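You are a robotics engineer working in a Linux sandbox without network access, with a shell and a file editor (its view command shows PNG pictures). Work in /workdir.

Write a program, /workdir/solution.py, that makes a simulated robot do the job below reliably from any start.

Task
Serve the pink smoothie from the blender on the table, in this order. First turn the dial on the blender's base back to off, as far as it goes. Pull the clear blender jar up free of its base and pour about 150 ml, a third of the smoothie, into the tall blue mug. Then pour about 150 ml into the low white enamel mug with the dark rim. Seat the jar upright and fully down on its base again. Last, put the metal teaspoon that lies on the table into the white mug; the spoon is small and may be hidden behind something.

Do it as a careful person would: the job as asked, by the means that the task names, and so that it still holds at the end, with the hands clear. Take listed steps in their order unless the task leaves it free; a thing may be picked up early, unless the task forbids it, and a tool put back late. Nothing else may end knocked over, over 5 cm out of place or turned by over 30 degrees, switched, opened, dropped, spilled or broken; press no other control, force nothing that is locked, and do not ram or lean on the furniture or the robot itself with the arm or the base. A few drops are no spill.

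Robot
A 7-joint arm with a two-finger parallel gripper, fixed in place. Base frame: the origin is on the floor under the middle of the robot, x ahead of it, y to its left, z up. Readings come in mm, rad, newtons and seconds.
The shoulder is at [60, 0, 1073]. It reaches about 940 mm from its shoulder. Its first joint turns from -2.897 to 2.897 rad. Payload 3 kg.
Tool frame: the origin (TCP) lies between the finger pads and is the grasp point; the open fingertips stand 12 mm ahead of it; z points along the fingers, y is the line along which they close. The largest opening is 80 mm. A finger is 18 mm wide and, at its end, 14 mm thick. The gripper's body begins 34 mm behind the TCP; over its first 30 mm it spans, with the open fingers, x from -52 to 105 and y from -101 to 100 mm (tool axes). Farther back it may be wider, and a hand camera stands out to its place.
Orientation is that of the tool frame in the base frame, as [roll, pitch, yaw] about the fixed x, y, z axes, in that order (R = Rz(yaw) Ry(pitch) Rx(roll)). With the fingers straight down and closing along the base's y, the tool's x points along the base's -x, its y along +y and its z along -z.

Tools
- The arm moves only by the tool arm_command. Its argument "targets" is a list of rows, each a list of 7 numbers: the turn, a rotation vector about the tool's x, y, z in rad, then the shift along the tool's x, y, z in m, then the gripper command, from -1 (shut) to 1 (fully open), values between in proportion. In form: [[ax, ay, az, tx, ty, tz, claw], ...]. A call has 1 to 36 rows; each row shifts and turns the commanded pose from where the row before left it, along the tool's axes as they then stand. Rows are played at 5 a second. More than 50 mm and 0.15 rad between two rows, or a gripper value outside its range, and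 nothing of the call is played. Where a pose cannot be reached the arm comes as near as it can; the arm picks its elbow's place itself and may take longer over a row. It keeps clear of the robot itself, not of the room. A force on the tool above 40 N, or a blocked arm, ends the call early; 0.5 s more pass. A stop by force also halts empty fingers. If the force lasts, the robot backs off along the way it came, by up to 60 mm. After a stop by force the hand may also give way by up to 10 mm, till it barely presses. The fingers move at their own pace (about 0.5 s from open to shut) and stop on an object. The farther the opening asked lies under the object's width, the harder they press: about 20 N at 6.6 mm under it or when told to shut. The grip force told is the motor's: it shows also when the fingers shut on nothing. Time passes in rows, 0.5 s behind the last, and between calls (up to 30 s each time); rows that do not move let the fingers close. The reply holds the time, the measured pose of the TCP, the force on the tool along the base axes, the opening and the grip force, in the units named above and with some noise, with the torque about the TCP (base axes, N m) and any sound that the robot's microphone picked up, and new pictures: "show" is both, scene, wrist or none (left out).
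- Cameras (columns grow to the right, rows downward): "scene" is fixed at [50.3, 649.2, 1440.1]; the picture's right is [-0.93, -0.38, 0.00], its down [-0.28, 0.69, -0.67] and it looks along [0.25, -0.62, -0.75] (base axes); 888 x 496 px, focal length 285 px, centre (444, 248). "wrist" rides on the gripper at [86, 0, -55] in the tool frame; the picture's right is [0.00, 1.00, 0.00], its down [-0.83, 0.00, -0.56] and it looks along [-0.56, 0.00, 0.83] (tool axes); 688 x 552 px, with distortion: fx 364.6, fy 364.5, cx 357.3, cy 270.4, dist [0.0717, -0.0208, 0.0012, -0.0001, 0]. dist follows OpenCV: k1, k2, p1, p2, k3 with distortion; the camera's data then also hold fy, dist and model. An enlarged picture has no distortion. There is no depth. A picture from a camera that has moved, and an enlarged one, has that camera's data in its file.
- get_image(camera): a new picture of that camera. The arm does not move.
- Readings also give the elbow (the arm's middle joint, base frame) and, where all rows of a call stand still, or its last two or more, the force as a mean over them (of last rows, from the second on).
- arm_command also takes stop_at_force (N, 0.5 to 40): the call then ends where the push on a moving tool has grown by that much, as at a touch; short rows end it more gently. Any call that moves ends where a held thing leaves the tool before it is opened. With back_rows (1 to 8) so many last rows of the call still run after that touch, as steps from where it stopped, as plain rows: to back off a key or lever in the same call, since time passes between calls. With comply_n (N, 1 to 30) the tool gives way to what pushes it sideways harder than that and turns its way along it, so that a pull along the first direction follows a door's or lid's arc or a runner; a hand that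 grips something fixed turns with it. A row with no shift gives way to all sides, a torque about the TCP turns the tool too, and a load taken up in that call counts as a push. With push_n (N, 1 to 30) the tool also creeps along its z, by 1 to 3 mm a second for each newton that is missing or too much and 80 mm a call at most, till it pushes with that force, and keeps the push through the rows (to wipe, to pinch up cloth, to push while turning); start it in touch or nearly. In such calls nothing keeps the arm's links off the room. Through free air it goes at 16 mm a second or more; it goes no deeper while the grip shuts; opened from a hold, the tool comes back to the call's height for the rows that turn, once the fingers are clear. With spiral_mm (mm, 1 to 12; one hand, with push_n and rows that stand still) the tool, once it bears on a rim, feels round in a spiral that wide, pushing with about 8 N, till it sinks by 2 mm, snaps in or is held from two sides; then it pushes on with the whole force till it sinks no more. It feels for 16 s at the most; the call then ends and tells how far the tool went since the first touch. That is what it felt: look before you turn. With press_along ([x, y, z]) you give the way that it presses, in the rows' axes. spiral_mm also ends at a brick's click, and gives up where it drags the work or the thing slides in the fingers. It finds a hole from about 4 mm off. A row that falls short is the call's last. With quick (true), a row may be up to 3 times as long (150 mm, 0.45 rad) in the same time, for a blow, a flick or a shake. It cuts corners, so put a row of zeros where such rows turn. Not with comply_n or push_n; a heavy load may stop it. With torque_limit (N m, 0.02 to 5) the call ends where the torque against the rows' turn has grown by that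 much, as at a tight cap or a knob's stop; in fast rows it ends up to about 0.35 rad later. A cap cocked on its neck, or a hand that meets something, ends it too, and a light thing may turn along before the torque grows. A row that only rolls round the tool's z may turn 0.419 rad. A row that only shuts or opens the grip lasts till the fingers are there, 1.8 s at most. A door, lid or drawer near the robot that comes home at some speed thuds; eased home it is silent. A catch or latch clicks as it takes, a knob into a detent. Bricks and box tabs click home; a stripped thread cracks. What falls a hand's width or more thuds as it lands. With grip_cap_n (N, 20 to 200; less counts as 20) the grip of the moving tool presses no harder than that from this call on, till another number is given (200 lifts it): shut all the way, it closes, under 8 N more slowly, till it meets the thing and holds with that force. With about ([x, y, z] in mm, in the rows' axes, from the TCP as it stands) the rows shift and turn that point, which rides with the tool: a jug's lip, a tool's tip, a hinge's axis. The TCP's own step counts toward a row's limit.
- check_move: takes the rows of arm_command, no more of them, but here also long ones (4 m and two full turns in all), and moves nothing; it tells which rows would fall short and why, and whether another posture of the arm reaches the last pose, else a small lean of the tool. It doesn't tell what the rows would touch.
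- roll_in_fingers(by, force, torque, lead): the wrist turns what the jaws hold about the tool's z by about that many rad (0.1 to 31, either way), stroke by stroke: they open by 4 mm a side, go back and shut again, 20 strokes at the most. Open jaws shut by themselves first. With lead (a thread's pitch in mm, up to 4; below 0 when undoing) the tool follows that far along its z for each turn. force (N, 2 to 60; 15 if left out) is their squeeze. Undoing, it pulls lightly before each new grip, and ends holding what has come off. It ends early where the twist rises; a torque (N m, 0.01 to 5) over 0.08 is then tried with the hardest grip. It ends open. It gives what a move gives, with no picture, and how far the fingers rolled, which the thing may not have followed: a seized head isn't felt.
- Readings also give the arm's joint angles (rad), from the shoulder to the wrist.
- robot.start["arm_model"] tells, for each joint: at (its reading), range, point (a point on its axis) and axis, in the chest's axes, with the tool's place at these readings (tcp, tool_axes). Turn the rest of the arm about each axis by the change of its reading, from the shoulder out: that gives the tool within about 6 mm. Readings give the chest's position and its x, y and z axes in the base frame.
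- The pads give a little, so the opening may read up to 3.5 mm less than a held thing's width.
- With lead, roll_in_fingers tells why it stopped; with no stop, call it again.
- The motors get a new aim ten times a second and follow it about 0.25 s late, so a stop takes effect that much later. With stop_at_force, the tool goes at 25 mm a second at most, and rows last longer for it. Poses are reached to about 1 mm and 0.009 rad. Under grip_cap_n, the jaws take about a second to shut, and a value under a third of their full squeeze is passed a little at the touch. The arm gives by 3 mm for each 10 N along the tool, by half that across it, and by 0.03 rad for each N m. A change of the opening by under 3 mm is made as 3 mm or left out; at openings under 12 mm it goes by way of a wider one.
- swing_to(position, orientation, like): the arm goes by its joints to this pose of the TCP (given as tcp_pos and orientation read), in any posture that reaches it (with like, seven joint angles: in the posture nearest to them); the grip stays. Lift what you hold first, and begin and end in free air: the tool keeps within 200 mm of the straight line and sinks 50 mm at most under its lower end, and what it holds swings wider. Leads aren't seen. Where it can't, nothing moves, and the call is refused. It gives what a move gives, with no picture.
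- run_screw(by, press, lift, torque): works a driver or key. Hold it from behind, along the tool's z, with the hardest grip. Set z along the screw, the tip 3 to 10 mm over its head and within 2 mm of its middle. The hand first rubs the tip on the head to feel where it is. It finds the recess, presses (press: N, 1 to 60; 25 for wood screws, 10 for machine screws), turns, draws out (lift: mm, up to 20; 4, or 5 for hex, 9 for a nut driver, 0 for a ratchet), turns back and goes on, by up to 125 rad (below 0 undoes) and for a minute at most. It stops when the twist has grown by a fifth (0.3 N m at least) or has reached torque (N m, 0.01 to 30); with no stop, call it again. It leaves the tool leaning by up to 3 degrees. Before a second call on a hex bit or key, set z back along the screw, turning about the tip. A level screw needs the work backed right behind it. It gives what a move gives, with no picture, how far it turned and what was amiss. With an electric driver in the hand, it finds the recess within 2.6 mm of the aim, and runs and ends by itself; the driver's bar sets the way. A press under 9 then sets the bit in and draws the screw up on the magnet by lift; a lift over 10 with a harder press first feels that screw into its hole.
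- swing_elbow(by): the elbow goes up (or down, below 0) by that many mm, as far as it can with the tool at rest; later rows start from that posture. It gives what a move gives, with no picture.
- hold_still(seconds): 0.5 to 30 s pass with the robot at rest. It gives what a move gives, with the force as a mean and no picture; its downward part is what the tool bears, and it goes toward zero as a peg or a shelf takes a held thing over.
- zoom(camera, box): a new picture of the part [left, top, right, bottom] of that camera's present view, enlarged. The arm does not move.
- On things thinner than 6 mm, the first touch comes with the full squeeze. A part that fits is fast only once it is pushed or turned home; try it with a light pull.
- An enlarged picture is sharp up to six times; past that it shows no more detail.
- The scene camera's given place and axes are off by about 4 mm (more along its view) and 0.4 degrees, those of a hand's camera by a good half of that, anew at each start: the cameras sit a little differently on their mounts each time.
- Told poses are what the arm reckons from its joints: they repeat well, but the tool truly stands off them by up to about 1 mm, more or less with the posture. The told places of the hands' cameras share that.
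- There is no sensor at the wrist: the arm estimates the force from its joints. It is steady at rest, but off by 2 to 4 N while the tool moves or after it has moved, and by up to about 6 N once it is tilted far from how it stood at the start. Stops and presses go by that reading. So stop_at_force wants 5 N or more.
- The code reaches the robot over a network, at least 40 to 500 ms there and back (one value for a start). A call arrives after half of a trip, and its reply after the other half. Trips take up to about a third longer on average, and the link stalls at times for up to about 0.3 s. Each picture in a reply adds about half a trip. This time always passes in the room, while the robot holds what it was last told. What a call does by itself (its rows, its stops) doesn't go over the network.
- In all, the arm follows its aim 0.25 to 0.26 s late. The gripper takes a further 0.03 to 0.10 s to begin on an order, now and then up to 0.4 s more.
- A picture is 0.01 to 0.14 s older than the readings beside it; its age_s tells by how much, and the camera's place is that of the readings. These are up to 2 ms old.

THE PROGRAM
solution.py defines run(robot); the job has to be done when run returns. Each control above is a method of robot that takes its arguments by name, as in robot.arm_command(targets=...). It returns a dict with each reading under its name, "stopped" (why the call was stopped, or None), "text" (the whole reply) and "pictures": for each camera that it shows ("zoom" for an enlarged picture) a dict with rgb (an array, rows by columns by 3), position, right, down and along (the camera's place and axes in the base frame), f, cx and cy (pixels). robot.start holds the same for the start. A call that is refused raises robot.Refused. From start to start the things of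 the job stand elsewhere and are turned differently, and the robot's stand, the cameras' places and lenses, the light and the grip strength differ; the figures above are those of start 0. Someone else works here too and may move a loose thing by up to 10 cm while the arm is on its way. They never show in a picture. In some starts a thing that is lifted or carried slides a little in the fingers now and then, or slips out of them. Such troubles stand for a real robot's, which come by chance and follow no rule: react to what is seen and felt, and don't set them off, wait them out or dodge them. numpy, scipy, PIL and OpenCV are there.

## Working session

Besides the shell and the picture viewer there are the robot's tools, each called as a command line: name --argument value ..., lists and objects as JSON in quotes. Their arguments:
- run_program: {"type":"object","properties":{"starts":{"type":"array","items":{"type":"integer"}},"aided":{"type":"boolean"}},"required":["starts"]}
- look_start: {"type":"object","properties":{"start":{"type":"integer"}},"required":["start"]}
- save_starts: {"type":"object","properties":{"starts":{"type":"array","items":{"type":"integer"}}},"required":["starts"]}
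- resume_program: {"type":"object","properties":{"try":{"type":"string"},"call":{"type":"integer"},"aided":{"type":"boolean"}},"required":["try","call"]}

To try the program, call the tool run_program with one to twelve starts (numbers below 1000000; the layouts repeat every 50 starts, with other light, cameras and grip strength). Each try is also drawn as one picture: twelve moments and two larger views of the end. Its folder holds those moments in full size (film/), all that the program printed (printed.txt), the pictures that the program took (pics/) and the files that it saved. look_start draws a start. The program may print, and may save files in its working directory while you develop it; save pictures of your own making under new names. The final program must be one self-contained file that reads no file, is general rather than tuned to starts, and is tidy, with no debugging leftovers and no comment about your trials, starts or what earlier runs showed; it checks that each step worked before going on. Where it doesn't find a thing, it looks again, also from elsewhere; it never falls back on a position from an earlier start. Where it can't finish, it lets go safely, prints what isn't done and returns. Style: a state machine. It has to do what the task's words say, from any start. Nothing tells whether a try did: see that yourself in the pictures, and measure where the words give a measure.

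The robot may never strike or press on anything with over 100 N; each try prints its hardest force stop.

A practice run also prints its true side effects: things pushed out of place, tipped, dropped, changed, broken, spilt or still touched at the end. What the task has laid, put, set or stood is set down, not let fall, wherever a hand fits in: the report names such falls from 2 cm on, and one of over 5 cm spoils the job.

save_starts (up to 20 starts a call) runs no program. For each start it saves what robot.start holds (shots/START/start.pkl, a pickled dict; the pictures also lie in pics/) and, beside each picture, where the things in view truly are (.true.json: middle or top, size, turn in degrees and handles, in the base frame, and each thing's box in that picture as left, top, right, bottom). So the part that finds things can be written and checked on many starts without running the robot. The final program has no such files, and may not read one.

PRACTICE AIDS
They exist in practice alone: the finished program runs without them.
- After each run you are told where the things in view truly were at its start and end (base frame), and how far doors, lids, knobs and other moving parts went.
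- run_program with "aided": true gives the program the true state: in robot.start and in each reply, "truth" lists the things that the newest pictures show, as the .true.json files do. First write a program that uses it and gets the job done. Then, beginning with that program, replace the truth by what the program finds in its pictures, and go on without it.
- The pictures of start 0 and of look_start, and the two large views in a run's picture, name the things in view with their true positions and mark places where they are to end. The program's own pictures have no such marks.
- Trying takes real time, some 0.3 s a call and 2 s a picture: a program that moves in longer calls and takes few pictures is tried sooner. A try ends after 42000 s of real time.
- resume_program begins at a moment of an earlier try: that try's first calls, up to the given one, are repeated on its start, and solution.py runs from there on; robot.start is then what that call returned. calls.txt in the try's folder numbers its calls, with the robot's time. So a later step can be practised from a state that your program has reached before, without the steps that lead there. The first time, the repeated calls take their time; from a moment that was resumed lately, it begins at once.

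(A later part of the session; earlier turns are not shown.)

```bash
cd /workdir; cat src/p60_look.py src/p75_spoon.py
```

```text
# ---------------------------------------------------------------- looking round

class Table:
    """What is known of the things on the table, and the looks that tell it."""

    def __init__(self, arm):
        self.arm, self.room = arm, arm.room
        self.blender = None  # the foot of its axis
        self.smoothie = None  # ml in the jar
        self.knobs = []  # ways that the dial may face
        self.dial, self.dial_angle = None, None
        self.jar_way, self.jar_views = None, []
        self.blue = Mug('blue', height=125, radius=39, bore=34.3, floor=5, handle_width=10)
        self.white = Mug('white', height=80, radius=43, bore=39, floor=3, handle_width=12.6)
        self.mugs = self.blue, self.white
        self.spoon = None  # its middle, and the way its bowl points
        self.views = []  # the latest overviews
        self.wide_view, self.close_view = None, None  # of the thing that was last looked at

    @property
    def front(self):
        """The way from the blender to the robot."""
        return bearing(-self.blender)

    def note_blender(self, dial_way):
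        at = self.blender
        self.room.put('blender', *[(at + heading(dial_way + k) * 50, 48, 0, 62) for k in (45, 135, 225, 315)],
                      (at, 83, 0, 85), (at, 72, 0, 108), (at, 65, 0, 156), (at + heading(dial_way) * 86, 20, 40, 82))
        self.room.clear_ground('blender', at, 95)
        self.room.clear_ground('dial', at + heading(dial_way) * 150, 110)

    def note_jar(self, way):
        at, self.jar_way = self.blender, way
        self.room.put('jar', (at, 66, SEAT, 300), (at, 75, 300, SEAT + JAR_HEIGHT), (at - heading(way) * 90, 25, 180, 340))
        self.room.clear_ground('jar', at - heading(way) * 400, 300)

    def note_mug(self, mug):
        handle = (mug.at, 78) if mug.handle is None else (mug.at + heading(mug.handle) * 58, 20)
        self.room.put(mug.name, (mug.at, mug.radius + 1, 0, mug.height), (*handle, 0, mug.height - 10))
        self.room.clear_ground(mug.name, mug.at, 90)

    def blender_guesses(self):
        """Rough places of the blender: first from where the arm stands, then from a sweep round the robot."""
        def spotted(pictures):
            found = sorted((f for p in pictures for f in spot_smoothie(p)), key=lambda f: -f[1])
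            return [at for at, quality in found if quality > 0.6 and apart(at, UP) < 950][:2]

        yield from spotted([self.arm.picture('scene'), self.arm.picture()])
        for way in (45, -10, 100, -65, 150, -120):
            eyes = [heading(way) * out + UP * (TABLE + 620) for out in (400, 480)]
            if self.arm.aim(heading(way) * 650 + UP * (TABLE + 185), eyes):
                yield from spotted([self.arm.picture()])

    def side_view(self, near, side):
        """A close view of the blender from one side; None if there is no room for it."""
        eyes = [near + heading(bearing(-near) + side + d) * 300 + UP * 520 for d in (0, -15, 15)]
        return self.arm.close_up(near + UP * 190, 210) if self.arm.aim(near + UP * 190, eyes, (0, 1, 1)) else None

    def look_at_blender(self, near, sides):
        """Takes the measure of the blender and its jar from some sides; tells whether it is there."""
        views = []
        for side in sides:
            view = self.side_view(near, side)
            if view:
                found = [at for at, _ in spot_smoothie(view) if apart(at, near) < 130]
                if not found:
                    return False
                near, views = found[0], views + [view]
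        if len(views) < 2:
            return False
        at, level, quality = fit_smoothie(views, near, 45)
        knobs = spot_knob(views, at)
        if quality < 0.25 or not knobs:
            return False
        self.blender, self.smoothie, self.knobs, self.jar_views = at, smoothie_volume(0, level), knobs, views
        self.note_blender(knobs[0])
        self.note_jar(spot_jar_handle(views, at))
        return True

    def find_jar_handle(self, sides):
        self.jar_views += filter(None, (self.side_view(self.blender, side) for side in sides))
        if not self.jar_views:
            raise Trouble('the jar is not in sight')
        self.note_jar(spot_jar_handle(self.jar_views, self.blender))

    def overviews(self, sides, out):
        views = []
        for side in sides:
            spot = self.blender + heading(self.front + side) * out
            if self.arm.aim(spot, [spot + UP * 570 + heading(self.front) * s for s in (1, 60, 120)], (0, 0.5, 1)):
                views.append(self.arm.picture())
        return views

    def search(self, spot, examine):
        """Looks closely at the likeliest places in the last overviews, then in new ones, then in wider ones."""
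        for sides, out in ((None, 0), ((0, -65, 65), 220), ((0, -45, 45, -95, 95, -140, 140), 320)):
            if sides:
                self.views = self.overviews(sides, out)
            found = [(f[0], f[-1]) for view in self.views for f in spot(view)]
            likely = peaks(np.array([at for at, _ in found]), np.array([q for _, q in found]), 0.0, 60)
            if any(examine(at) for at, _ in likely):
                return True
        return False

    def look_down(self, target, height):
        """Sets the camera over a target, or as nearly over it as there is room."""
        eyes = np.vstack([heading(self.front), circle(6) * 70, circle(6) * 130]) + target + UP * height
        return self.arm.aim(target, list(eyes), np.repeat((0, 2, 4), (1, 6, 6)))

    def spot_mug(self, picture, mug, near, reach, least, tinted=False):
        """Sightings of a mug that leave room for the blender and the other mug."""
        others = [other.at for other in self.mugs if other is not mug and other.at is not None]
        return [(at, quality) for at, quality in spot_mug(picture, mug, near, reach, least, tinted)
                if apart(at, self.blender) > 110 and all(apart(at, other) > 60 for other in others)]

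    def look_at_mug(self, mug, near):
        """Takes the measure of a mug from above; tells whether it stands near a place."""
        for _ in range(3):
            if not self.look_down(near + UP * mug.height, 280):
                return False
            wide = self.arm.picture()
            found = self.spot_mug(wide, mug, near, 130, 0.4)
            if not found:
                return False
            near, aimed = found[0][0], near
            if apart(near, aimed) < 30:
                close = self.arm.close_up(near + UP * mug.height, 95)
                found = self.spot_mug(close, mug, near, 12, 0.45)
                if not found:
                    return False
                same = mug.at is not None and apart(mug.at, found[0][0]) < 8
                mug.at = found[0][0]
                handle = find_handle(close, mug)
                mug.handle = mug.handle if handle is None and same else handle
                self.note_mug(mug)
                self.wide_view, self.close_view = wide, close
                return True
        return False

    def confirm_mug(self, mug):
        """Makes sure, from where the hand is, that a mug still stands where it was seen; gives its place."""
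        found = self.spot_mug(self.arm.close_up(mug.top, 70), mug, mug.at, 10, 0.45)
        if not found or apart(found[0][0], mug.at) > 8:
            raise Trouble(f'the {mug.name} mug is no longer there')
        return found[0][0]

    def find_mug(self, mug):
        if mug.at is not None and self.look_at_mug(mug, mug.at):
            return
        if not self.search(lambda view: self.spot_mug(view, mug, self.blender, 520, 0.25),
                           lambda at: self.look_at_mug(mug, at)):
            raise Trouble(f'the {mug.name} mug is not in sight')

    def measure_serving(self, mug):
        """The ml in a mug, from a slanted view; None if that is unclear."""
        slant = 0.55 * 2 * mug.bore / (mug.height - 40)
        eyes = [mug.top + unit(UP + way * min(slant, 0.7)) * 270 for way in circle(12)]
        eyes = [eye for eye in eyes if self.room.in_sight(eye, mug.top, (mug.name,), 40)]
        if not self.arm.aim(mug.top, eyes):
            return None
        picture = self.arm.close_up(mug.top, 70)
        found = self.spot_mug(picture, mug, mug.at, 12, 0.4)
        return fit_serving(picture, replace(mug, at=found[0][0])) if found else None

    def read_dial(self):
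        """Finds the dial's pose and how far it stands from off."""
        for way in self.knobs:
            at = dial_pose(self.blender, way)[0]
            eyes = [(at + turn(heading(way + side - 90), rise) @ heading(way + side) * 340,
                     abs(side) / 20 + abs(rise - 45) / 15) for side in range(-70, 71, 10) for rise in (40, 50, 60, 70)]
            eyes = [eye for eye in eyes if self.room.in_sight(eye[0], at + heading(way) * 6, margin=1)]
            eyes = sorted(eyes, key=lambda eye: eye[1])[:10]
            if eyes and self.arm.aim(at, *zip(*eyes)):
                way, out, angle, quality = fit_dial(self.arm.close_up(at, 60), self.blender, way)
                if quality > 0.5:
                    self.knobs, self.dial, self.dial_angle = [way], dial_pose(self.blender, way, out), angle
                    self.note_blender(way)
                    return
        raise Trouble('the dial is not in sight')

    def litter_map(self, centre, radius, own_parts):
        """A function that tells how little bare the table is within a radius of places, but for a thing's own parts."""
        places = grid(centre, 320, 4)
        odd = spot_litter(self.views + [self.wide_view], self.room, places, centre)
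        odd[to_cylinders(places + UP, own_parts) < 8] = 0
        return map_reader(places, cv2.filter2D(odd, -1, disc(radius / 4) / disc(radius / 4).sum()))

    @contextmanager
    def minding_clutter(self, centre):
        """Keeps clear of the unknown things that the latest pictures show round a place."""
        places = grid(centre + UP * 60, 320, 4)
        patches = spot_clutter(self.views + [self.wide_view], self.room, places, centre)
        inside, outside = (np.minimum(cv2.distanceTransform(p, cv2.DIST_L2, 5), 100) for p in (patches, 1 - patches))
        self.room.clutter = map_reader(places, 4 * (inside - outside) + 10)
        try:
            yield
        finally:
            self.room.clutter = None

    def parking_places(self, mug, arm_spheres):
        """Bare places for a mug that are clear of the arm at work, the best first, each with the lift it takes."""
        self.find_mug(mug)
        goals = grid(mug.at, 260, 8).reshape(-1, 3)
        ways = mug.at + np.linspace(0.2, 1, 11)[:, None, None] * (goals - mug.at)
        on_way = self.litter_map(mug.at, 48, self.room.things[mug.name][:1])(ways)
        parts = np.array(self.room.things[mug.name])
        shifted = (goals - mug.at) * [1, 1, 0]
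        clear = (to_cylinders(arm_spheres[:, :3] - shifted[:, None], parts) - arm_spheres[:, 3]).min(1)
        with self.minding_clutter(mug.at), self.room.without(mug.name):
            free = np.min([self.room.to_things(ways - mug.at + [x, y, TABLE + 50]) - r for x, y, r, *_ in parts], (0, 1))
        cost = apart(goals, mug.at) + 2000 * on_way[-1] + 300 * on_way.max(0) + np.interp(free, (0, 10, 30), (400, 120, 0))
        fit = (clear > 24) & (free > 0) & (on_way[-1] < 0.1)
        return [(goal, 12 if on_way[:, apart(goals, goal).argmin()].max() < 0.08 else 19)
                for goal, _ in peaks(goals[fit], -cost[fit], -np.inf, 40, 14)]

    def look_at_spoon(self, near):
        """Takes the measure of the spoon from above; tells whether it lies near a place."""
        if not self.look_down(near, 330):
            return False
        self.wide_view = self.arm.picture()
        found = spot_spoon(self.arm.close_up(near, 170), near, 170, 0.35)
        for at, way, _ in found[:2]:
            at, way, quality = fit_spoon(self.arm.close_up(at, 95), at, way)
            if quality > 0.68:
                self.spoon = at, way
                self.room.clear_ground('spoon', at, 200)
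                return True
        return False

    def find_spoon(self):
        if self.spoon and self.look_at_spoon(self.spoon[0]):
            return
        middle = self.blender + heading(self.front) * 100
        if not self.search(lambda view: spot_spoon(view, middle, 420), self.look_at_spoon):
            raise Trouble('the spoon is not in sight')


# ---------------------------------------------------------------- handling the spoon

SPOON_GRIPS = list(product((-50, -35, -20), (0, 8, 16, 30, 42), (1, -1)))  # as for spoon_pinch
FLAT = 'flat things',


class Spoon:
    """Takes the spoon from the table and stands it in the white mug."""

    def __init__(self, table):
        self.table, self.arm, self.room = table, table.arm, table.room
        self.grips = []  # those with which there is room to put it into the mug
        self.grip, self.path = None, None  # by which it was taken
        self.barred = set()  # sides of the spoon on which the hand's camera has met something

    @property
    def held(self):
        return self.grip is not None and self.arm.width > 1

    def drop_options(self, grip, tries):
        """Paths that stand the spoon in the mug with the fingertips over the rim, and the ways to follow them."""
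        slopes = [slope for slope in (54, 62, 70, 78) if (70 - grip[0]) * np.sin(np.radians(slope)) > 87]
        paths = [spoon_drop_path(self.table.white, way, slope, grip) for way in range(0, 360, 30) for slope in slopes]
        with self.arm.loaded(NO_LOAD):
            return paths, self.arm.options(paths, tries=tries)

    def pick(self):
        """Pinches the handle squarely and lifts the spoon; tells whether there was room to do so."""
        arm, (at, way) = self.arm, self.table.spoon
        self.grips = [grip for grip in SPOON_GRIPS if self.drop_options(grip, 4)[1][1].max() > 10]
        if not self.grips:
            raise Trouble('the white mug is out of reach')
        grips = [grip for grip in self.grips if grip[2] not in self.barred]
        paths = [spoon_pick_path(at, way, grip) for grip in grips]
        costs = [abs(place + 38) / 12 + abs(lean - 15) / 15 for place, lean, _ in grips]
        with self.table.minding_clutter(at):
            choice = arm.go_to_start(paths, costs, FLAT, need=5, tries=24)
        if choice is None:
            return False
        high, near, pinch = self.path = paths[choice]
        arm.opening = 30
        with arm.way_back(high):
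            if arm.follow([near], stop_at_force=12):
                self.barred.add(grips[choice][2])
                raise Trouble('the hand met something beside the spoon')
            arm.move([moved(pinch, UP * 5)], stop_at_force=10)
            if arm.touch(pinch) > 4:
                raise Trouble('the fingers met something over the table')
            arm.follow([moved(arm.pose, UP * 0.7)])
            if not 1 < arm.grip(0) < 12:
                arm.grip(30)
                raise Trouble('the fingers missed the spoon')
            arm.move([near], speed=40)
            arm.move([high], speed=100)
        self.grip = grips[choice]
        tcp, facing = spoon_pinch(*self.grip)
        arm.load = in_tool(SPOON_SKIN, (-tcp @ facing, facing.T))
        return True

    def drags(self, place):
        """Shifts and spins about a place on the spoon that take it over bare table to more room, each with a cost."""
        at, way = self.table.spoon
        spot, spins = at + heading(way) * place, range(-70, 71, 35) if place == SPOON_BOWL else [0]
        moves = np.array([[x, y, spin] for x, y, _ in grid(0 * UP, 160, 10).reshape(-1, 3) for spin in spins])
        shifts, spins = moves * [1, 1, 0], moves[:, 2]

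        def placed(spheres, share):
            return spot + shifts[:, None] * share + (spheres[:, :3] - X * place) @ turn(UP, -(way + spins * share))

        swath = np.stack([placed(SPOON_SKIN, share) for share in np.linspace(0, 1, 7)], 1)
        gaps = self.room.to_things(swath) - SPOON_SKIN[:, 3]
        free = gaps.min((1, 2)) > min(gaps[0, 0].min() - 2, 3)
        odd = self.table.litter_map(spot, 20, [(*at[:2], 17, TABLE, TABLE + 20) for at in swath[0, 0]])(swath)
        hands = [in_tool(np.vstack([HAND_SKIN, WRIST_SKIN]), spoon_pinch(*grip)) for grip in self.grips]
        room = np.max([(self.room.to_things(placed(hand, 1)) - hand[:, 3]).min(1) for hand in hands], 0)
        size = apart(shifts, 0 * UP) + np.abs(spins) / 2
        cost = size + 1500 * odd[:, -1].max(1) + 200 * odd.max((1, 2)) + np.interp(room, (-40, 5, 15, 30), (500, 300, 60, 0))
        fit = free & (room > room[size.argmin()] + 5) & (size > 15) & (odd[:, -1].max(1) < 0.2)
        drags = [(move * [1, 1, 0], move[2], -score) for move, score in peaks(moves[fit], -cost[fit], -np.inf, 30, 20)]
        return [(shift, spin, cost + 300 * (not self.can_pick(spot + shift - heading(way + spin) * place, way + spin)))
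                for shift, spin, cost in drags]

    def can_pick(self, at, way):
        return self.arm.options([spoon_pick_path(at, way, grip) for grip in self.grips], FLAT, 6)[1].max() > 10

    def go_over(self, place):
        """Goes to the start of a drag by a place on the spoon; gives its path, or None if there is no room."""
        arm, (at, way) = self.arm, self.table.spoon
        spot = at + heading(way) * place
        hands = [(way + skew, lean, side) for skew, lean, side in product(range(0, 360, 15), (0, 12, 25, 35, 45), (1, -1))
                 if place == SPOON_BOWL or lean == 0 or abs(skew % 180 - 90) > 20]
        margin = arm.options([spoon_drag_path(spot, 0 * UP, 0, *hand)[:3] for hand in hands], FLAT, 6)[1]
        margin = margin.reshape(len(hands), -1).max(1)
        plans = list(product(self.drags(place), [hands[k] for k in np.argsort(-margin)[:24] if margin[k] > 5]))
        paths = [spoon_drag_path(spot, shift, spin, *hand) for (shift, spin, _), hand in plans]
        choice = arm.go_to_start(paths, [drag[2] / 20 for drag, _ in plans], FLAT, need=5)
        if choice is None:
            return None
        shift, spin, _ = plans[choice][0]
        self.table.spoon = spot + shift - heading(way + spin) * place, way + spin
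        return paths[choice]

    def drag(self):
        """Draws the spoon out of a tight spot, with the shut fingertips pressed on its bowl or else on its handle."""
        arm = self.arm
        self.barred.clear()
        with self.table.minding_clutter(self.table.spoon[0]):
            path = next(filter(None, map(self.go_over, (SPOON_BOWL, 0, -25, -50))), None)
        if path is None:
            raise Trouble('there is no room to take the spoon')
        high, near, press, there, clear = path
        arm.grip(0)
        with arm.way_back(high):
            arm.move([near], stop_at_force=12)
            if not 1 < arm.touch(press, 6) < 14:
                raise Trouble('the fingers missed the spoon')
        lift = UP * (arm.pose[0][2] - press[0][2] - 1.5)
        arm.follow([moved(press, lift)])
        arm.follow([moved(there, lift)], spin=20, stop_at_force=18)
        arm.move([moved(arm.pose, clear[0] - there[0])], speed=100)

    def put_in(self, wary):
        arm, mug = self.arm, self.table.white
        paths, options = self.drop_options(self.grip, 24)
        choice = arm.take(*options, need=5)
        if choice is None:
            raise Trouble('there is no room to put the spoon in')
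        high, near, down, clear = paths[choice]
        with arm.way_back(high):
            arm.move([near], stop_at_force=12)
            if wary and glimpse_mug(arm.close_up(mug.top, 70), mug) < 0.12:
                raise Trouble('the white mug does not show under the spoon')
        arm.follow([down], speed=15, stop_at_force=7)
        self.let_go()
        arm.follow([backed(arm.pose, 30), clear], speed=80)

    def let_go(self):
        self.arm.grip(28)
        self.grip, self.arm.load = None, NO_LOAD

    def lay_back(self):
        """Lays a spoon that is still in the hand back where it lay."""
        if self.held and self.arm.go_to_start([self.path], ignore=FLAT, need=-20, tries=40) is not None:
            high, near, pinch = self.path
            self.arm.follow([near], speed=80)
            self.arm.touch(moved(pinch, UP))
            self.let_go()
            self.arm.follow([high], speed=100)
```

```bash
cd /workdir; cat src/p80_job.py
```

```text
# ---------------------------------------------------------------- the job

class State(Enum):
    FIND_BLENDER = auto()
    FIND_MUGS = auto()
    READ_DIAL = auto()
    MAKE_ROOM = auto()
    TURN_DIAL = auto()
    RETURN_MUGS = auto()
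    FIND_HANDLE = auto()
    GRIP_JAR = auto()
    LIFT_JAR = auto()
    POUR = auto()
    SEAT_JAR = auto()
    RELEASE_JAR = auto()
    CHECK_SERVINGS = auto()
    PICK_SPOON = auto()
    DRAG_SPOON = auto()
    PLACE_SPOON = auto()
    CHECK_SPOON = auto()
    GIVE_UP = auto()
    END = auto()


# Where the job goes on after trouble in a state; other states are simply tried again.
AFTER_TROUBLE = {
    State.READ_DIAL: State.FIND_BLENDER,
    State.MAKE_ROOM: State.FIND_MUGS,
    State.TURN_DIAL: State.FIND_MUGS,
    State.GRIP_JAR: State.FIND_HANDLE,
    State.LIFT_JAR: State.SEAT_JAR,
    State.POUR: State.SEAT_JAR,
    State.RELEASE_JAR: State.FIND_HANDLE,
    State.DRAG_SPOON: State.PICK_SPOON,
    State.GIVE_UP: State.END,
}
MOST_VISITS = 12
SIDES = (-45, 45), (-80, 5, 80), (-110, -25, 60)  # from which the blender is viewed, in turn
NEAR_DIAL = 'blender', 'flat things'  # what the hand comes close to while it turns the dial
HAND_ROOM = 12  # left between the hand and a mug while the dial is turned


class Job:
    """One method for each state; each gives the next state."""

    def __init__(self, robot):
        self.room = Room()
        self.arm = Arm(robot, self.room)
        self.table = Table(self.arm)
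        self.jar = Jar(self.table)
        self.spoon = Spoon(self.table)
        self.visits = Counter()
        self.dial_off = False
        self.spoon_in_mug = False

    @property
    def thirsty(self):
        return [mug for mug in self.table.mugs if mug.served < 0.75 * SERVING]

    def find_blender(self):
        sides = SIDES[(self.visits[State.FIND_BLENDER] - 1) % 3]
        known = [] if self.table.blender is None else [self.table.blender]
        for guess in chain(known, self.table.blender_guesses()):
            if self.table.look_at_blender(guess, sides):
                return State.FIND_MUGS
        raise Trouble('the blender is not in sight')

    def find_mugs(self):
        for mug in self.table.mugs[::-1]:
            self.table.find_mug(mug)
        return State.READ_DIAL

    def read_dial(self):
        self.table.read_dial()
        self.dial_off = self.visits[State.TURN_DIAL] > 0 and self.table.dial_angle < 4
        return State.RETURN_MUGS if self.dial_off else State.MAKE_ROOM

    def dial_paths(self):
        return [dial_path(self.table.dial, self.table.dial_angle, slope) for slope in (48, 55)]

    def make_room(self):
        """Sets aside a mug that stands where the hand has to go to turn the dial."""
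        arm, room = self.arm, self.room
        if arm.options(self.dial_paths(), NEAR_DIAL, 30)[1].max() > HAND_ROOM + 2:
            return State.TURN_DIAL
        with room.without('blue'), room.without('white'):
            _, margin, traces = arm.options(self.dial_paths(), NEAR_DIAL, 30)
        if margin.max() < HAND_ROOM + 2:
            raise Trouble('the dial is out of reach')
        hand = arm.kin.spheres(traces[margin.argmax()])[:, arm.kin.hand]
        hand = np.column_stack([hand.reshape(-1, 3), np.tile(arm.kin.radii[arm.kin.hand], len(hand))])
        mug = min(self.table.mugs, key=lambda m: (to_cylinders(hand[:, :3], room.things[m.name]) - hand[:, 3]).min())
        for goal, lift in self.table.parking_places(mug, hand):
            if self.shift_mug(mug, goal, lift):
                return State.MAKE_ROOM
        raise Trouble(f'there is no place for the {mug.name} mug')

    def shift_mug(self, mug, goal, lift):
        """Takes a mug by its rim to a goal, just over the table; tells whether there was room to do so."""
        arm = self.arm
        grips = [(way, side) for way, side in product(arm.rng.uniform(0, 20) + np.arange(0, 360, 20), (1, -1))
                 if mug.handle is None or abs(wrap(way - mug.handle)) > 55]
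        choice = arm.go_to_start([mug_path(mug, goal, *grip, lift) for grip in grips], ignore=(mug.name,), need=10)
        if choice is None:
            return False
        mug.at = self.table.confirm_mug(mug)
        _, pinch, lifted, over_goal, there, clear = mug_path(mug, goal, *grips[choice], lift)
        arm.opening = 30
        try:
            arm.move([moved(pinch, UP * 24)], speed=80)
            self.table.confirm_mug(mug)
            arm.move([pinch], stop_at_force=10)
            if not 2.5 < arm.grip(0) < 10:
                raise Trouble('the fingers missed the rim')
            if mug.home is None:
                mug.home, mug.lift = mug.at, lift
            arm.move([lifted], speed=40)
            with arm.way_back(lifted, pinch):
                arm.move([over_goal], stop_at_force=9)
            arm.touch(moved(there, -UP), 20)
        finally:
            arm.grip(30)
            arm.follow([moved(arm.pose, UP * 70)], speed=100)
        mug.at = goal
        self.table.note_mug(mug)
        self.table.find_mug(mug)
        return True

    def turn_dial(self):
        """Pushes the tail of the dial's ridge round with the shut fingers, till the dial meets its stop."""
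        arm, paths = self.arm, self.dial_paths()
        choice = arm.go_to_start(paths, ignore=NEAR_DIAL, need=HAND_ROOM, tries=30)
        if choice is None:
            raise Trouble('there is no room to turn the dial')
        far, near, start, *arc = paths[choice]
        _, up, out = self.table.dial[1].T
        arm.grip(0)
        try:
            arm.move([near], speed=70)
            arm.move([start], stop_at_force=10)
            arm.follow(arc, speed=6, rest=2, stop_at_force=5 + 5 * self.visits[State.TURN_DIAL])
        finally:
            loose = moved(arm.pose, turn(out, 90) @ up * 4)
            arm.follow([loose, moved(loose, out * 25 + UP * 20), far], speed=50)
        return State.READ_DIAL

    def return_mugs(self):
        for mug in self.table.mugs:
            if mug.home is not None:
                self.table.find_mug(mug)
                if apart(mug.at, mug.home) > 12 and not self.shift_mug(mug, mug.home, mug.lift):
                    raise Trouble(f'there is no room to put the {mug.name} mug back')
                if apart(mug.at, mug.home) > 12:
                    raise Trouble(f'the {mug.name} mug is not back in its place')
                mug.home = None
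        return State.GRIP_JAR

    def find_handle(self):
        self.table.find_jar_handle(SIDES[self.visits[State.FIND_HANDLE] % 3])
        return State.GRIP_JAR

    def grip_jar(self):
        for mug in self.thirsty:
            self.table.find_mug(mug)
        self.jar.grip(self.thirsty)
        return State.LIFT_JAR

    def lift_jar(self):
        self.jar.raise_up()
        if not self.jar.check_hold():
            raise Trouble('the jar slid in the fingers')
        return State.POUR if self.thirsty else State.SEAT_JAR

    def pour(self):
        self.jar.pour(self.thirsty[0])
        return State.POUR if self.thirsty else State.SEAT_JAR

    def seat_jar(self):
        jar = self.jar
        if jar.held:
            jar.set_down()
            if jar.in_collar:
                return State.RELEASE_JAR
            if not jar.nearly_lost:
                return State.LIFT_JAR
        jar.let_sink()
        return State.RELEASE_JAR

    def release_jar(self):
        self.jar.release()
        return State.CHECK_SERVINGS if self.jar.seated and not self.thirsty else State.GRIP_JAR

    def check_servings(self):
        for mug in self.table.mugs:
            self.table.find_mug(mug)
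            measured = self.table.measure_serving(mug)
            if measured is not None:
                self.table.smoothie += (mug.served - measured) / 2  # the error may lie in either reckoning
                mug.served = measured
        return State.GRIP_JAR if self.thirsty else State.PICK_SPOON

    def pick_spoon(self):
        self.table.find_spoon()
        return State.PLACE_SPOON if self.spoon.pick() else State.DRAG_SPOON

    def drag_spoon(self):
        self.spoon.drag()
        return State.PICK_SPOON

    def place_spoon(self):
        if not self.spoon.held:
            self.spoon.let_go()
            return State.PICK_SPOON
        self.table.find_mug(self.table.white)
        self.spoon.put_in(wary=self.visits[State.PLACE_SPOON] % 2 == 1)  # the fingers may hide the mug
        return State.CHECK_SPOON

    def check_spoon(self):
        self.table.find_mug(self.table.white)
        self.spoon_in_mug = metal_in_smoothie(self.table.close_view, self.table.white) > 25
        return State.END if self.spoon_in_mug else State.PICK_SPOON

    def give_up(self):
        """Puts down what the hand holds, and puts back a mug that was set aside."""
        self.spoon.lay_back()
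        if self.jar.gripped:
            self.seat_jar()
            self.jar.release()
        self.return_mugs()
        return State.END

    def undone(self):
        steps = [('turn the dial off', self.dial_off)]
        steps += [(f'fill the {mug.name} mug', mug not in self.thirsty) for mug in self.table.mugs]
        steps += [(f'put the {mug.name} mug back', mug.home is None) for mug in self.table.mugs]
        steps += [('seat the jar', self.jar.seated), ('put the spoon into the white mug', self.spoon_in_mug)]
        return [step for step, done in steps if not done]


def run(robot):
    job, state = Job(robot), State.FIND_BLENDER
    while state is not State.END:
        job.visits[state] += 1
        if job.visits[state] > MOST_VISITS:
            state = State.GIVE_UP
        try:
            state = getattr(job, state.name.lower())()
        except (Trouble, robot.Refused) as trouble:
            print(f'{state.name}: {trouble}')
            state = AFTER_TROUBLE.get(state, state)
    undone = job.undone()
    print(', '.join(f'{mug.served:.0f} ml in the {mug.name} mug' for mug in job.table.mugs))
    print('Not done: ' + ', '.join(undone) if undone else 'The smoothie is served.')
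```

```bash
cd /workdir; cat src/p40_find.py
```

```text
# ---------------------------------------------------------------- finding things

@dataclass(eq=False)
class Mug:
    name: str
    height: float
    radius: float
    bore: float
    floor: float
    handle_width: float
    at: np.ndarray = None
    handle: float = None
    home: np.ndarray = None  # where it belongs, while it is set aside
    lift: float = 0.0  # how high it is carried there
    served: float = 0.0  # ml
    stained: bool = False

    @property
    def top(self):
        return self.at + UP * self.height


def peaks(places, scores, least, spacing=50, count=3):
    """The best places that lie apart from each other, with their scores."""
    found, scores = [], scores.copy()
    while len(found) < count and len(scores) and scores.max() > least:
        k = scores.argmax()
        found.append((places[k], scores[k]))
        scores[apart(places, places[k]) < spacing] = -np.inf
    return found


def tint(rgb):
    return (rgb[..., 0] - rgb[..., 1]) / (rgb[..., 0] + 10)


def pinkness(rgb):
    red, green, blue = np.moveaxis(rgb, -1, 0)
    depth, hue = tint(rgb), (blue - green) / np.maximum(red - green, 5)
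    return ramp(depth, 0.06, 0.22) * ramp(depth, 0.65, 0.55) * ramp(hue, -0.3, -0.1) * ramp(red, 40, 70)


def spot_smoothie(picture):
    """Rough places of the blender, by the pink in its jar."""
    places = grid(UP * (TABLE + 185), 1000, 6)
    pink = picture.sample(places, pinkness(picture.blurred(1))) * picture.shows(places, past_fingers=False)
    score = 1.4 * cv2.blur(pink, (13, 13)) - 1.4 * cv2.blur(pink, (45, 45))
    score[apart(places, UP) < 250] = 0
    return [(at - UP * 185, s) for at, s in peaks(places.reshape(-1, 3), score.ravel(), 0.4, 120)]


def fit_smoothie(pictures, near, reach=30):
    """The axis of the upright jar and the level in it, from the smoothie's outline; also the fit's quality."""
    maps = [pinkness(p.blurred(0.7 * p.scale(near + UP * 190))) for p in pictures]

    def score(guess, gap=0.8):
        level = guess[..., 2:]
        axis = guess * [1, 1, 0] + UP * (TABLE + SEAT)
        total = 0
        for picture, pink in zip(pictures, maps):
            away = bearing(near - picture.eye)
            ways = heading(away + np.r_[np.linspace(-75, 75, 15), [-100, 100] * 3])
            height = np.concatenate([level.repeat(15, -1), level * np.repeat([0.9, 0.8, 0.7], 2)], -1)[..., None]
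            inner, outer = (picture.sample(axis[..., None, :] + UP * height + ways * (bore(height) + s), pink)
                            for s in (-gap, gap))
            total = total + np.sqrt(np.maximum(inner - outer, 0)).mean(-1)
        return total / len(pictures)

    guesses = np.array([grid(near * [1, 1, 0] + UP * level, reach, 2.5) for level in np.arange(20, 100, 2.5)])
    guesses = guesses.reshape(-1, 3)
    best, quality = refine(score, guesses[score(guesses, 2.5).argmax()], [1.5] * 3)
    return np.r_[best[:2], TABLE], best[2], quality


def rim_score(picture, mug, near, gap, by_colour):
    """A function that tells how much places look like the middle of this mug's rim."""
    colour = np.log(picture.blurred(0.4 * gap * picture.scale(near)) + 12)
    light, blue = colour.mean(-1), colour[..., 2] - colour[..., 0]
    layers = np.dstack([light, blue - np.median(blue[light > np.percentile(light, 60)])])
    ways = circle(40)

    def step(contrast):
        return np.maximum(contrast, 0) / (np.abs(contrast) + 0.08)

    def score(centres):
        def ring(radius):
            return np.moveaxis(picture.sample(centres[..., None, :] + ways * radius, layers), -1, 0)

        if mug.name == 'white':
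            inner, rim, outer = ring(41.2 - gap), ring(42.5), ring(43.8 + gap)
            votes = step(inner[0] - rim[0]) * (0.6 + 0.4 * step(outer[0] - rim[0]))
            return (votes * (0.5 + 0.5 * ramp(rim[1] - inner[1], 0, 0.08))).mean(-1)
        wall, inner, rim, outer = ring(30), ring(35.6 - gap), ring(35.6 + gap), ring(39 + gap)
        votes = 0.7 * step(rim[0] - inner[0]) + 0.3 * step(np.abs(rim - outer).sum(0))
        blue_enough = ramp(np.median(wall[1], -1), 0.02, 0.12) * ramp(rim[1].mean(-1), -0.02, 0.04)
        return votes.mean(-1) * (blue_enough if by_colour else 1)

    return score


def spot_mug(picture, mug, near, reach, least=0.3, tinted=False):
    """Places where the mug may stand, the likeliest first, with the quality of each."""
    near = near + UP * mug.height
    gap = max(0.8, 1.2 / picture.scale(near))
    places = grid(near, reach, 2.5).reshape(-1, 3)
    places = places[picture.shows(places, past_fingers=False)]
    rough, fine = (rim_score(picture, mug, near, g, not (tinted or mug.stained)) for g in (gap + 1, gap))
    scores = np.concatenate([rough(part) for part in np.array_split(places, len(places) // 8000 + 1)])
    found = [refine(lambda xy: fine(np.r_[xy, near[2]]), at[:2], [1, 1]) for at, _ in peaks(places, scores, 0.15)]
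    return sorted([(np.r_[xy, TABLE], s) for xy, s in found if s > least], key=lambda f: -f[1])


def find_handle(picture, mug):
    """The way that a mug's handle points, from a view from above; None if that is unclear."""
    ways = np.arange(0, 360, 1.0)
    colour = picture.blurred(0.5 * picture.scale(mug.top))
    colour = colour / np.percentile(colour, 70, axis=(0, 1))

    def bar(radii):
        spokes, across = mug.top - UP * 15 + heading(ways)[:, None] * radii[:, None], heading(ways + 90)[:, None]
        score = 1
        for side in (1, -1):
            inner, outer, farther = (picture.sample(spokes + across * side * (mug.handle_width / 2 + s), colour)
                                     for s in (-1.2, 1.2, 3.6))
            edge = np.abs(inner - outer).sum(-1) - 2 * np.abs(outer - farther).sum(-1)
            score = score * (np.sqrt(ramp(edge, 0.02, 0.5)) * ramp(picture.sample(spokes, colour).mean(-1), 0.3, 0.45)).mean(1)
        return score

    score = np.maximum(bar(np.linspace(49, 65, 9)) - bar(np.linspace(78, 90, 7)), 0)
    best = bearing((heading(ways) * (score[:, None] >= 0.8 * score.max())).sum(0))
    return best if score.max() > 0.05 + 1.5 * score[np.abs(wrap(ways - best)) > 20].max() else None


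def fit_serving(picture, mug):
    """The ml in a mug, by the far edge of the smoothie in a slanted view; None if no such edge shows."""
    colour = picture.blurred(0.3 * picture.scale(mug.top))
    ways = heading(bearing(mug.at - picture.eye) + np.linspace(-50, 50, 25))
    levels = np.arange(mug.floor + 4, mug.height - 8, 0.25)
    within, inner, outer = (picture.sample(mug.at + UP * levels[:, None, None] + ways * (mug.bore + s), colour)
                            for s in (-3, -0.5, 0.5))
    score = np.median(np.log((inner[..., 0] + 12) / (outer[..., 0] + 12)) + 2 * np.abs(tint(inner) - tint(outer)), 1)
    score *= np.median(tint(within), 1) > 0.15
    return np.pi * mug.bore ** 2 * (levels[score.argmax()] - mug.floor) / 1000 if score.max() > 0.08 else None


def table_behind(pictures, room, places, near):
    """For each picture, how the table looks behind a grid of places, next to the bare table round another place.

    Gives its light, its edges, and where it is in sight.
    """
    for picture in pictures:
        around = near + circle(48) * np.array([70, 100, 130])[:, None, None]
        around = around[picture.shows(around)]
        if len(around) > 40:
            light = picture.blurred(1.2).mean(-1) + 12
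            light /= np.percentile(picture.sample(around, light), 65)
            edges = cv2.dilate(np.hypot(*np.gradient(light)).astype(np.float32), None)
            eye = picture.eye
            feet = eye + (places - eye) * (eye[2] - TABLE) / (eye[2] - places[..., 2:])
            seen = picture.shows(feet) & room.in_sight(eye, feet, margin=5)
            yield picture.sample(feet, light), picture.sample(feet, edges), seen


def spot_litter(pictures, room, places, near):
    """How little places on the table look bare: 0 if bare, 1 if not or unseen."""
    total, views = np.full((2, *places.shape[:-1]), 0.01, np.float32)
    for light, edges, seen in table_behind(pictures, room, places, near):
        total += np.maximum(ramp(np.abs(np.log(light)), 0.45, 0.8), ramp(edges / light, 0.025, 0.06)) * seen
        views += seen
    return total / views


def spot_clutter(pictures, room, places, near):
    """Which places over the table lie in an unknown thing, even a clear one: wide patches of edges from every side."""
    total, views = np.zeros((2, *places.shape[:-1]), np.float32)
    for light, edges, seen in table_behind(pictures, room, places, near):
        total += cv2.morphologyEx(ramp(edges, 0.018, 0.04) * (light > 0.45) * seen, cv2.MORPH_CLOSE, disc(5)) * seen
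        views += seen
    patches = cv2.morphologyEx(np.uint8(total > 0.45 * views), cv2.MORPH_OPEN, disc(4))
    _, labels, sizes, _ = cv2.connectedComponentsWithStats(patches)
    return patches * (sizes[labels, cv2.CC_STAT_AREA] > 300)


def dial_pose(blender, way, out=0.0):
    """The middle of the ridge on the dial; x is to the right as seen from the front, and z out of its face."""
    axes = turn(UP, way) @ frame(turn(Y, -5.2) @ X, Y)
    return blender + heading(way) * (102 + np.asarray(out)[..., None]) + UP * 62.1, axes


def redness(rgb):
    red, green, blue = np.moveaxis(rgb, -1, 0)
    return ramp((red - np.maximum(green, blue)) / (red + 40), 0.05, 0.45).astype(np.float32)


def spot_knob(pictures, blender):
    """Ways that the dial may face, the likeliest first: it is dark from every side and has a red mark in front."""
    ways = np.arange(0, 360, 2.0)
    at, axes = dial_pose(blender, ways)
    knob = np.vstack([circle(12) * radius - UP * 13 for radius in (5, 13)])
    face = np.vstack([circle(36) * radius for radius in (8, 11, 14)])
    knob, face = (at[:, None] + points @ axes.transpose(0, 2, 1) for points in (knob, face))
    dark, views, red = np.zeros(len(ways)), np.full(len(ways), 0.5), np.zeros(len(ways))
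    for picture in pictures:
        colour = picture.blurred(0.4 * picture.scale(blender))
        askew = np.where(picture.shows(at), np.abs(wrap(ways - bearing(picture.eye - blender))), 180)
        darkness = ramp(picture.sample(knob, colour).mean(-1), 90, 50).mean(1)
        dark, views = dark + darkness * (askew < 105), views + (askew < 105)
        red = np.maximum(red, picture.sample(face, redness(colour)).max(1) * (askew < 75))
    return [bearing(way) for way, _ in peaks(heading(ways), dark / views * (0.5 + red), 0.15, 0.4)]


def fit_dial(picture, blender, way):
    """The way that the dial faces, how far it stands out, its turn from off, by its red mark; also the fit's quality."""
    red = redness(picture.blurred(0.4 * picture.scale(dial_pose(blender, way)[0])))
    stroke = np.linspace(Y * 6, Y * 16, 6)
    around = np.vstack([stroke + X * 2.5, stroke - X * 2.5, [Y * 3, Y * 19] * 3])

    def score(guess):
        at, axes = dial_pose(blender, guess[..., 0], guess[..., 1])
        axes = np.swapaxes(axes @ turn(UP, -guess[..., 2]), -1, -2)
        on, off = (picture.sample(at[..., None, :] + points @ axes, red).mean(-1) for points in (stroke, around))
        return on - off - 0.001 * guess[..., 1] ** 2

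    guesses = np.array(list(product(way + np.arange(-24, 24, 0.5), range(-4, 5, 2), range(-10, 91, 5))))
    best, quality = refine(score, guesses[score(guesses).argmax()], [0.4, 1, 3])
    return *best, quality


def spot_jar_handle(pictures, blender):
    """The way that the standing jar faces, which is away from its handle."""
    ways, feet = np.arange(0, 360, 1.5), grid(blender + UP * SEAT, 6, 2).reshape(-1, 3)
    poses = np.repeat(feet, len(ways), 0), turn(UP, np.tile(ways, len(feet)))
    scores = [JarSight(picture, blender + UP * 280).agreement(*poses, 1.0) for picture in pictures]
    return ways[np.reshape(scores, (len(pictures), len(feet), -1)).max(1).sum(0).argmax()]


SPOON_BOWL = 46.5  # from the spoon's middle to that of its bowl


def spoon_outline(grow=0.0):
    """Points round the spoon's handle and round its bowl; x runs from the middle toward the bowl."""
    x = np.linspace(-65, 18, 12)
    side = np.column_stack([x, np.interp(x, (-65, -45, 18), (4.5, 4.3, 2.0)) + grow, 0 * x])
    handle = np.vstack([side, side * [1, -1, 1], [(-69.5 - grow, 0, 0)] * 2])
    return handle, X * SPOON_BOWL + heading(np.linspace(-150, 150, 21)) * [23 + grow, 14.3 + grow, 0]


def spot_spoon(picture, near, reach, least=0.2):
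    """Places where the spoon may lie, each with the way its bowl points and a quality."""
    places = grid(near + UP * 8, reach, 1.5)
    view = picture.sample(places, picture.blurred(0.5 * picture.scale(near)))
    table = cv2.medianBlur(view.astype(np.uint8), 35).astype(np.float32)
    odd = np.log(view + 12) - np.log(table + 12)
    odd = ramp(np.abs(odd).max(-1) + 1.5 * np.abs(odd[..., 0] - odd[..., 2]), 0.08, 0.3).astype(np.float32)
    odd = np.where(picture.shows(places) & (table.mean(-1) > 60), odd, np.float32(0.5))

    def share(points, way):
        kernel = np.zeros((113, 113), np.float32)
        column, row = np.round((points @ turn(UP, way).T)[:, :2] / 1.5).astype(int).T + 56
        np.add.at(kernel, (row, column), 1 / len(points))
        return cv2.filter2D(odd, -1, kernel, borderType=cv2.BORDER_REPLICATE)

    ways = np.arange(0, 360, 4.0)
    (handle, bowl), (by_handle, by_bowl) = spoon_outline(-2), spoon_outline(7)
    bowl = np.vstack([bowl, spoon_outline(-7)[1]])
    scores = np.array([np.maximum(share(handle, w) - share(by_handle, w), 0)
                       * np.maximum(share(bowl, w) - share(by_bowl, w), 0) for w in ways]) ** 0.5
    guesses = np.dstack([places[..., :2], ways[scores.argmax(0)]]).reshape(-1, 3)
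    return [(np.r_[g[:2], TABLE], g[2], s) for g, s in peaks(guesses, scores.max(0).ravel(), least, 70)]


def fit_spoon(picture, at, way):
    """The spoon's place and way, by its outline in a close view; also the fit's quality."""
    colour = np.log(picture.blurred(0.4 * picture.scale(at)) + 12)
    rings = [np.vstack(spoon_outline(grow)) + UP * (TABLE + 8) for grow in (-1.0, 1.0, 3.0)]

    def score(guess):
        middle, axes = (guess * [1, 1, 0])[..., None, :], turn(UP, -guess[..., 2])
        inner, outer, farther = (picture.sample(middle + ring @ axes, colour) for ring in rings)
        return ramp(np.abs(inner - outer).max(-1) - np.abs(outer - farther).max(-1), -0.1, 0.25).mean(-1)

    shifts = np.array(list(product(np.arange(-16, 17, 2), np.arange(-7, 7.1), [0]))) @ turn(UP, -way)
    guesses = np.vstack([shifts + [*at[:2], way + spin] for spin in np.arange(-7, 7.1)])
    best, quality = refine(score, guesses[score(guesses).argmax()], [0.7] * 3)
    return np.r_[best[:2], TABLE], best[2], quality


def glimpse_mug(picture, mug):
    """The share of the white mug's dark blue rim, or of the smoothie in it, that shows where it should."""
    colour = picture.blurred(1)
    red, _, blue = picture.sample(mug.top - UP * 2 + circle(60) * (mug.radius - 1), colour).T
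    surface = picture.sample(mug.at + UP * 36 + circle(20) * np.array([12, 22, 32])[:, None, None], colour)
    return max((blue > 1.3 * red + 6).mean(), (tint(surface) > 0.2).mean())


def metal_in_smoothie(picture, mug):
    """The mm² of the smoothie's surface in a mug that a thin, pale thing covers."""
    places = grid(mug.at + UP * 40, 45, 1)
    pink = tint(picture.sample(places, picture.blurred(1))).astype(np.float32)
    around = cv2.morphologyEx(pink, cv2.MORPH_CLOSE, disc(7))
    return ((around > 0.2) & (pink < 0.55 * around) & (apart(places, mug.at) < 28)).sum()
```

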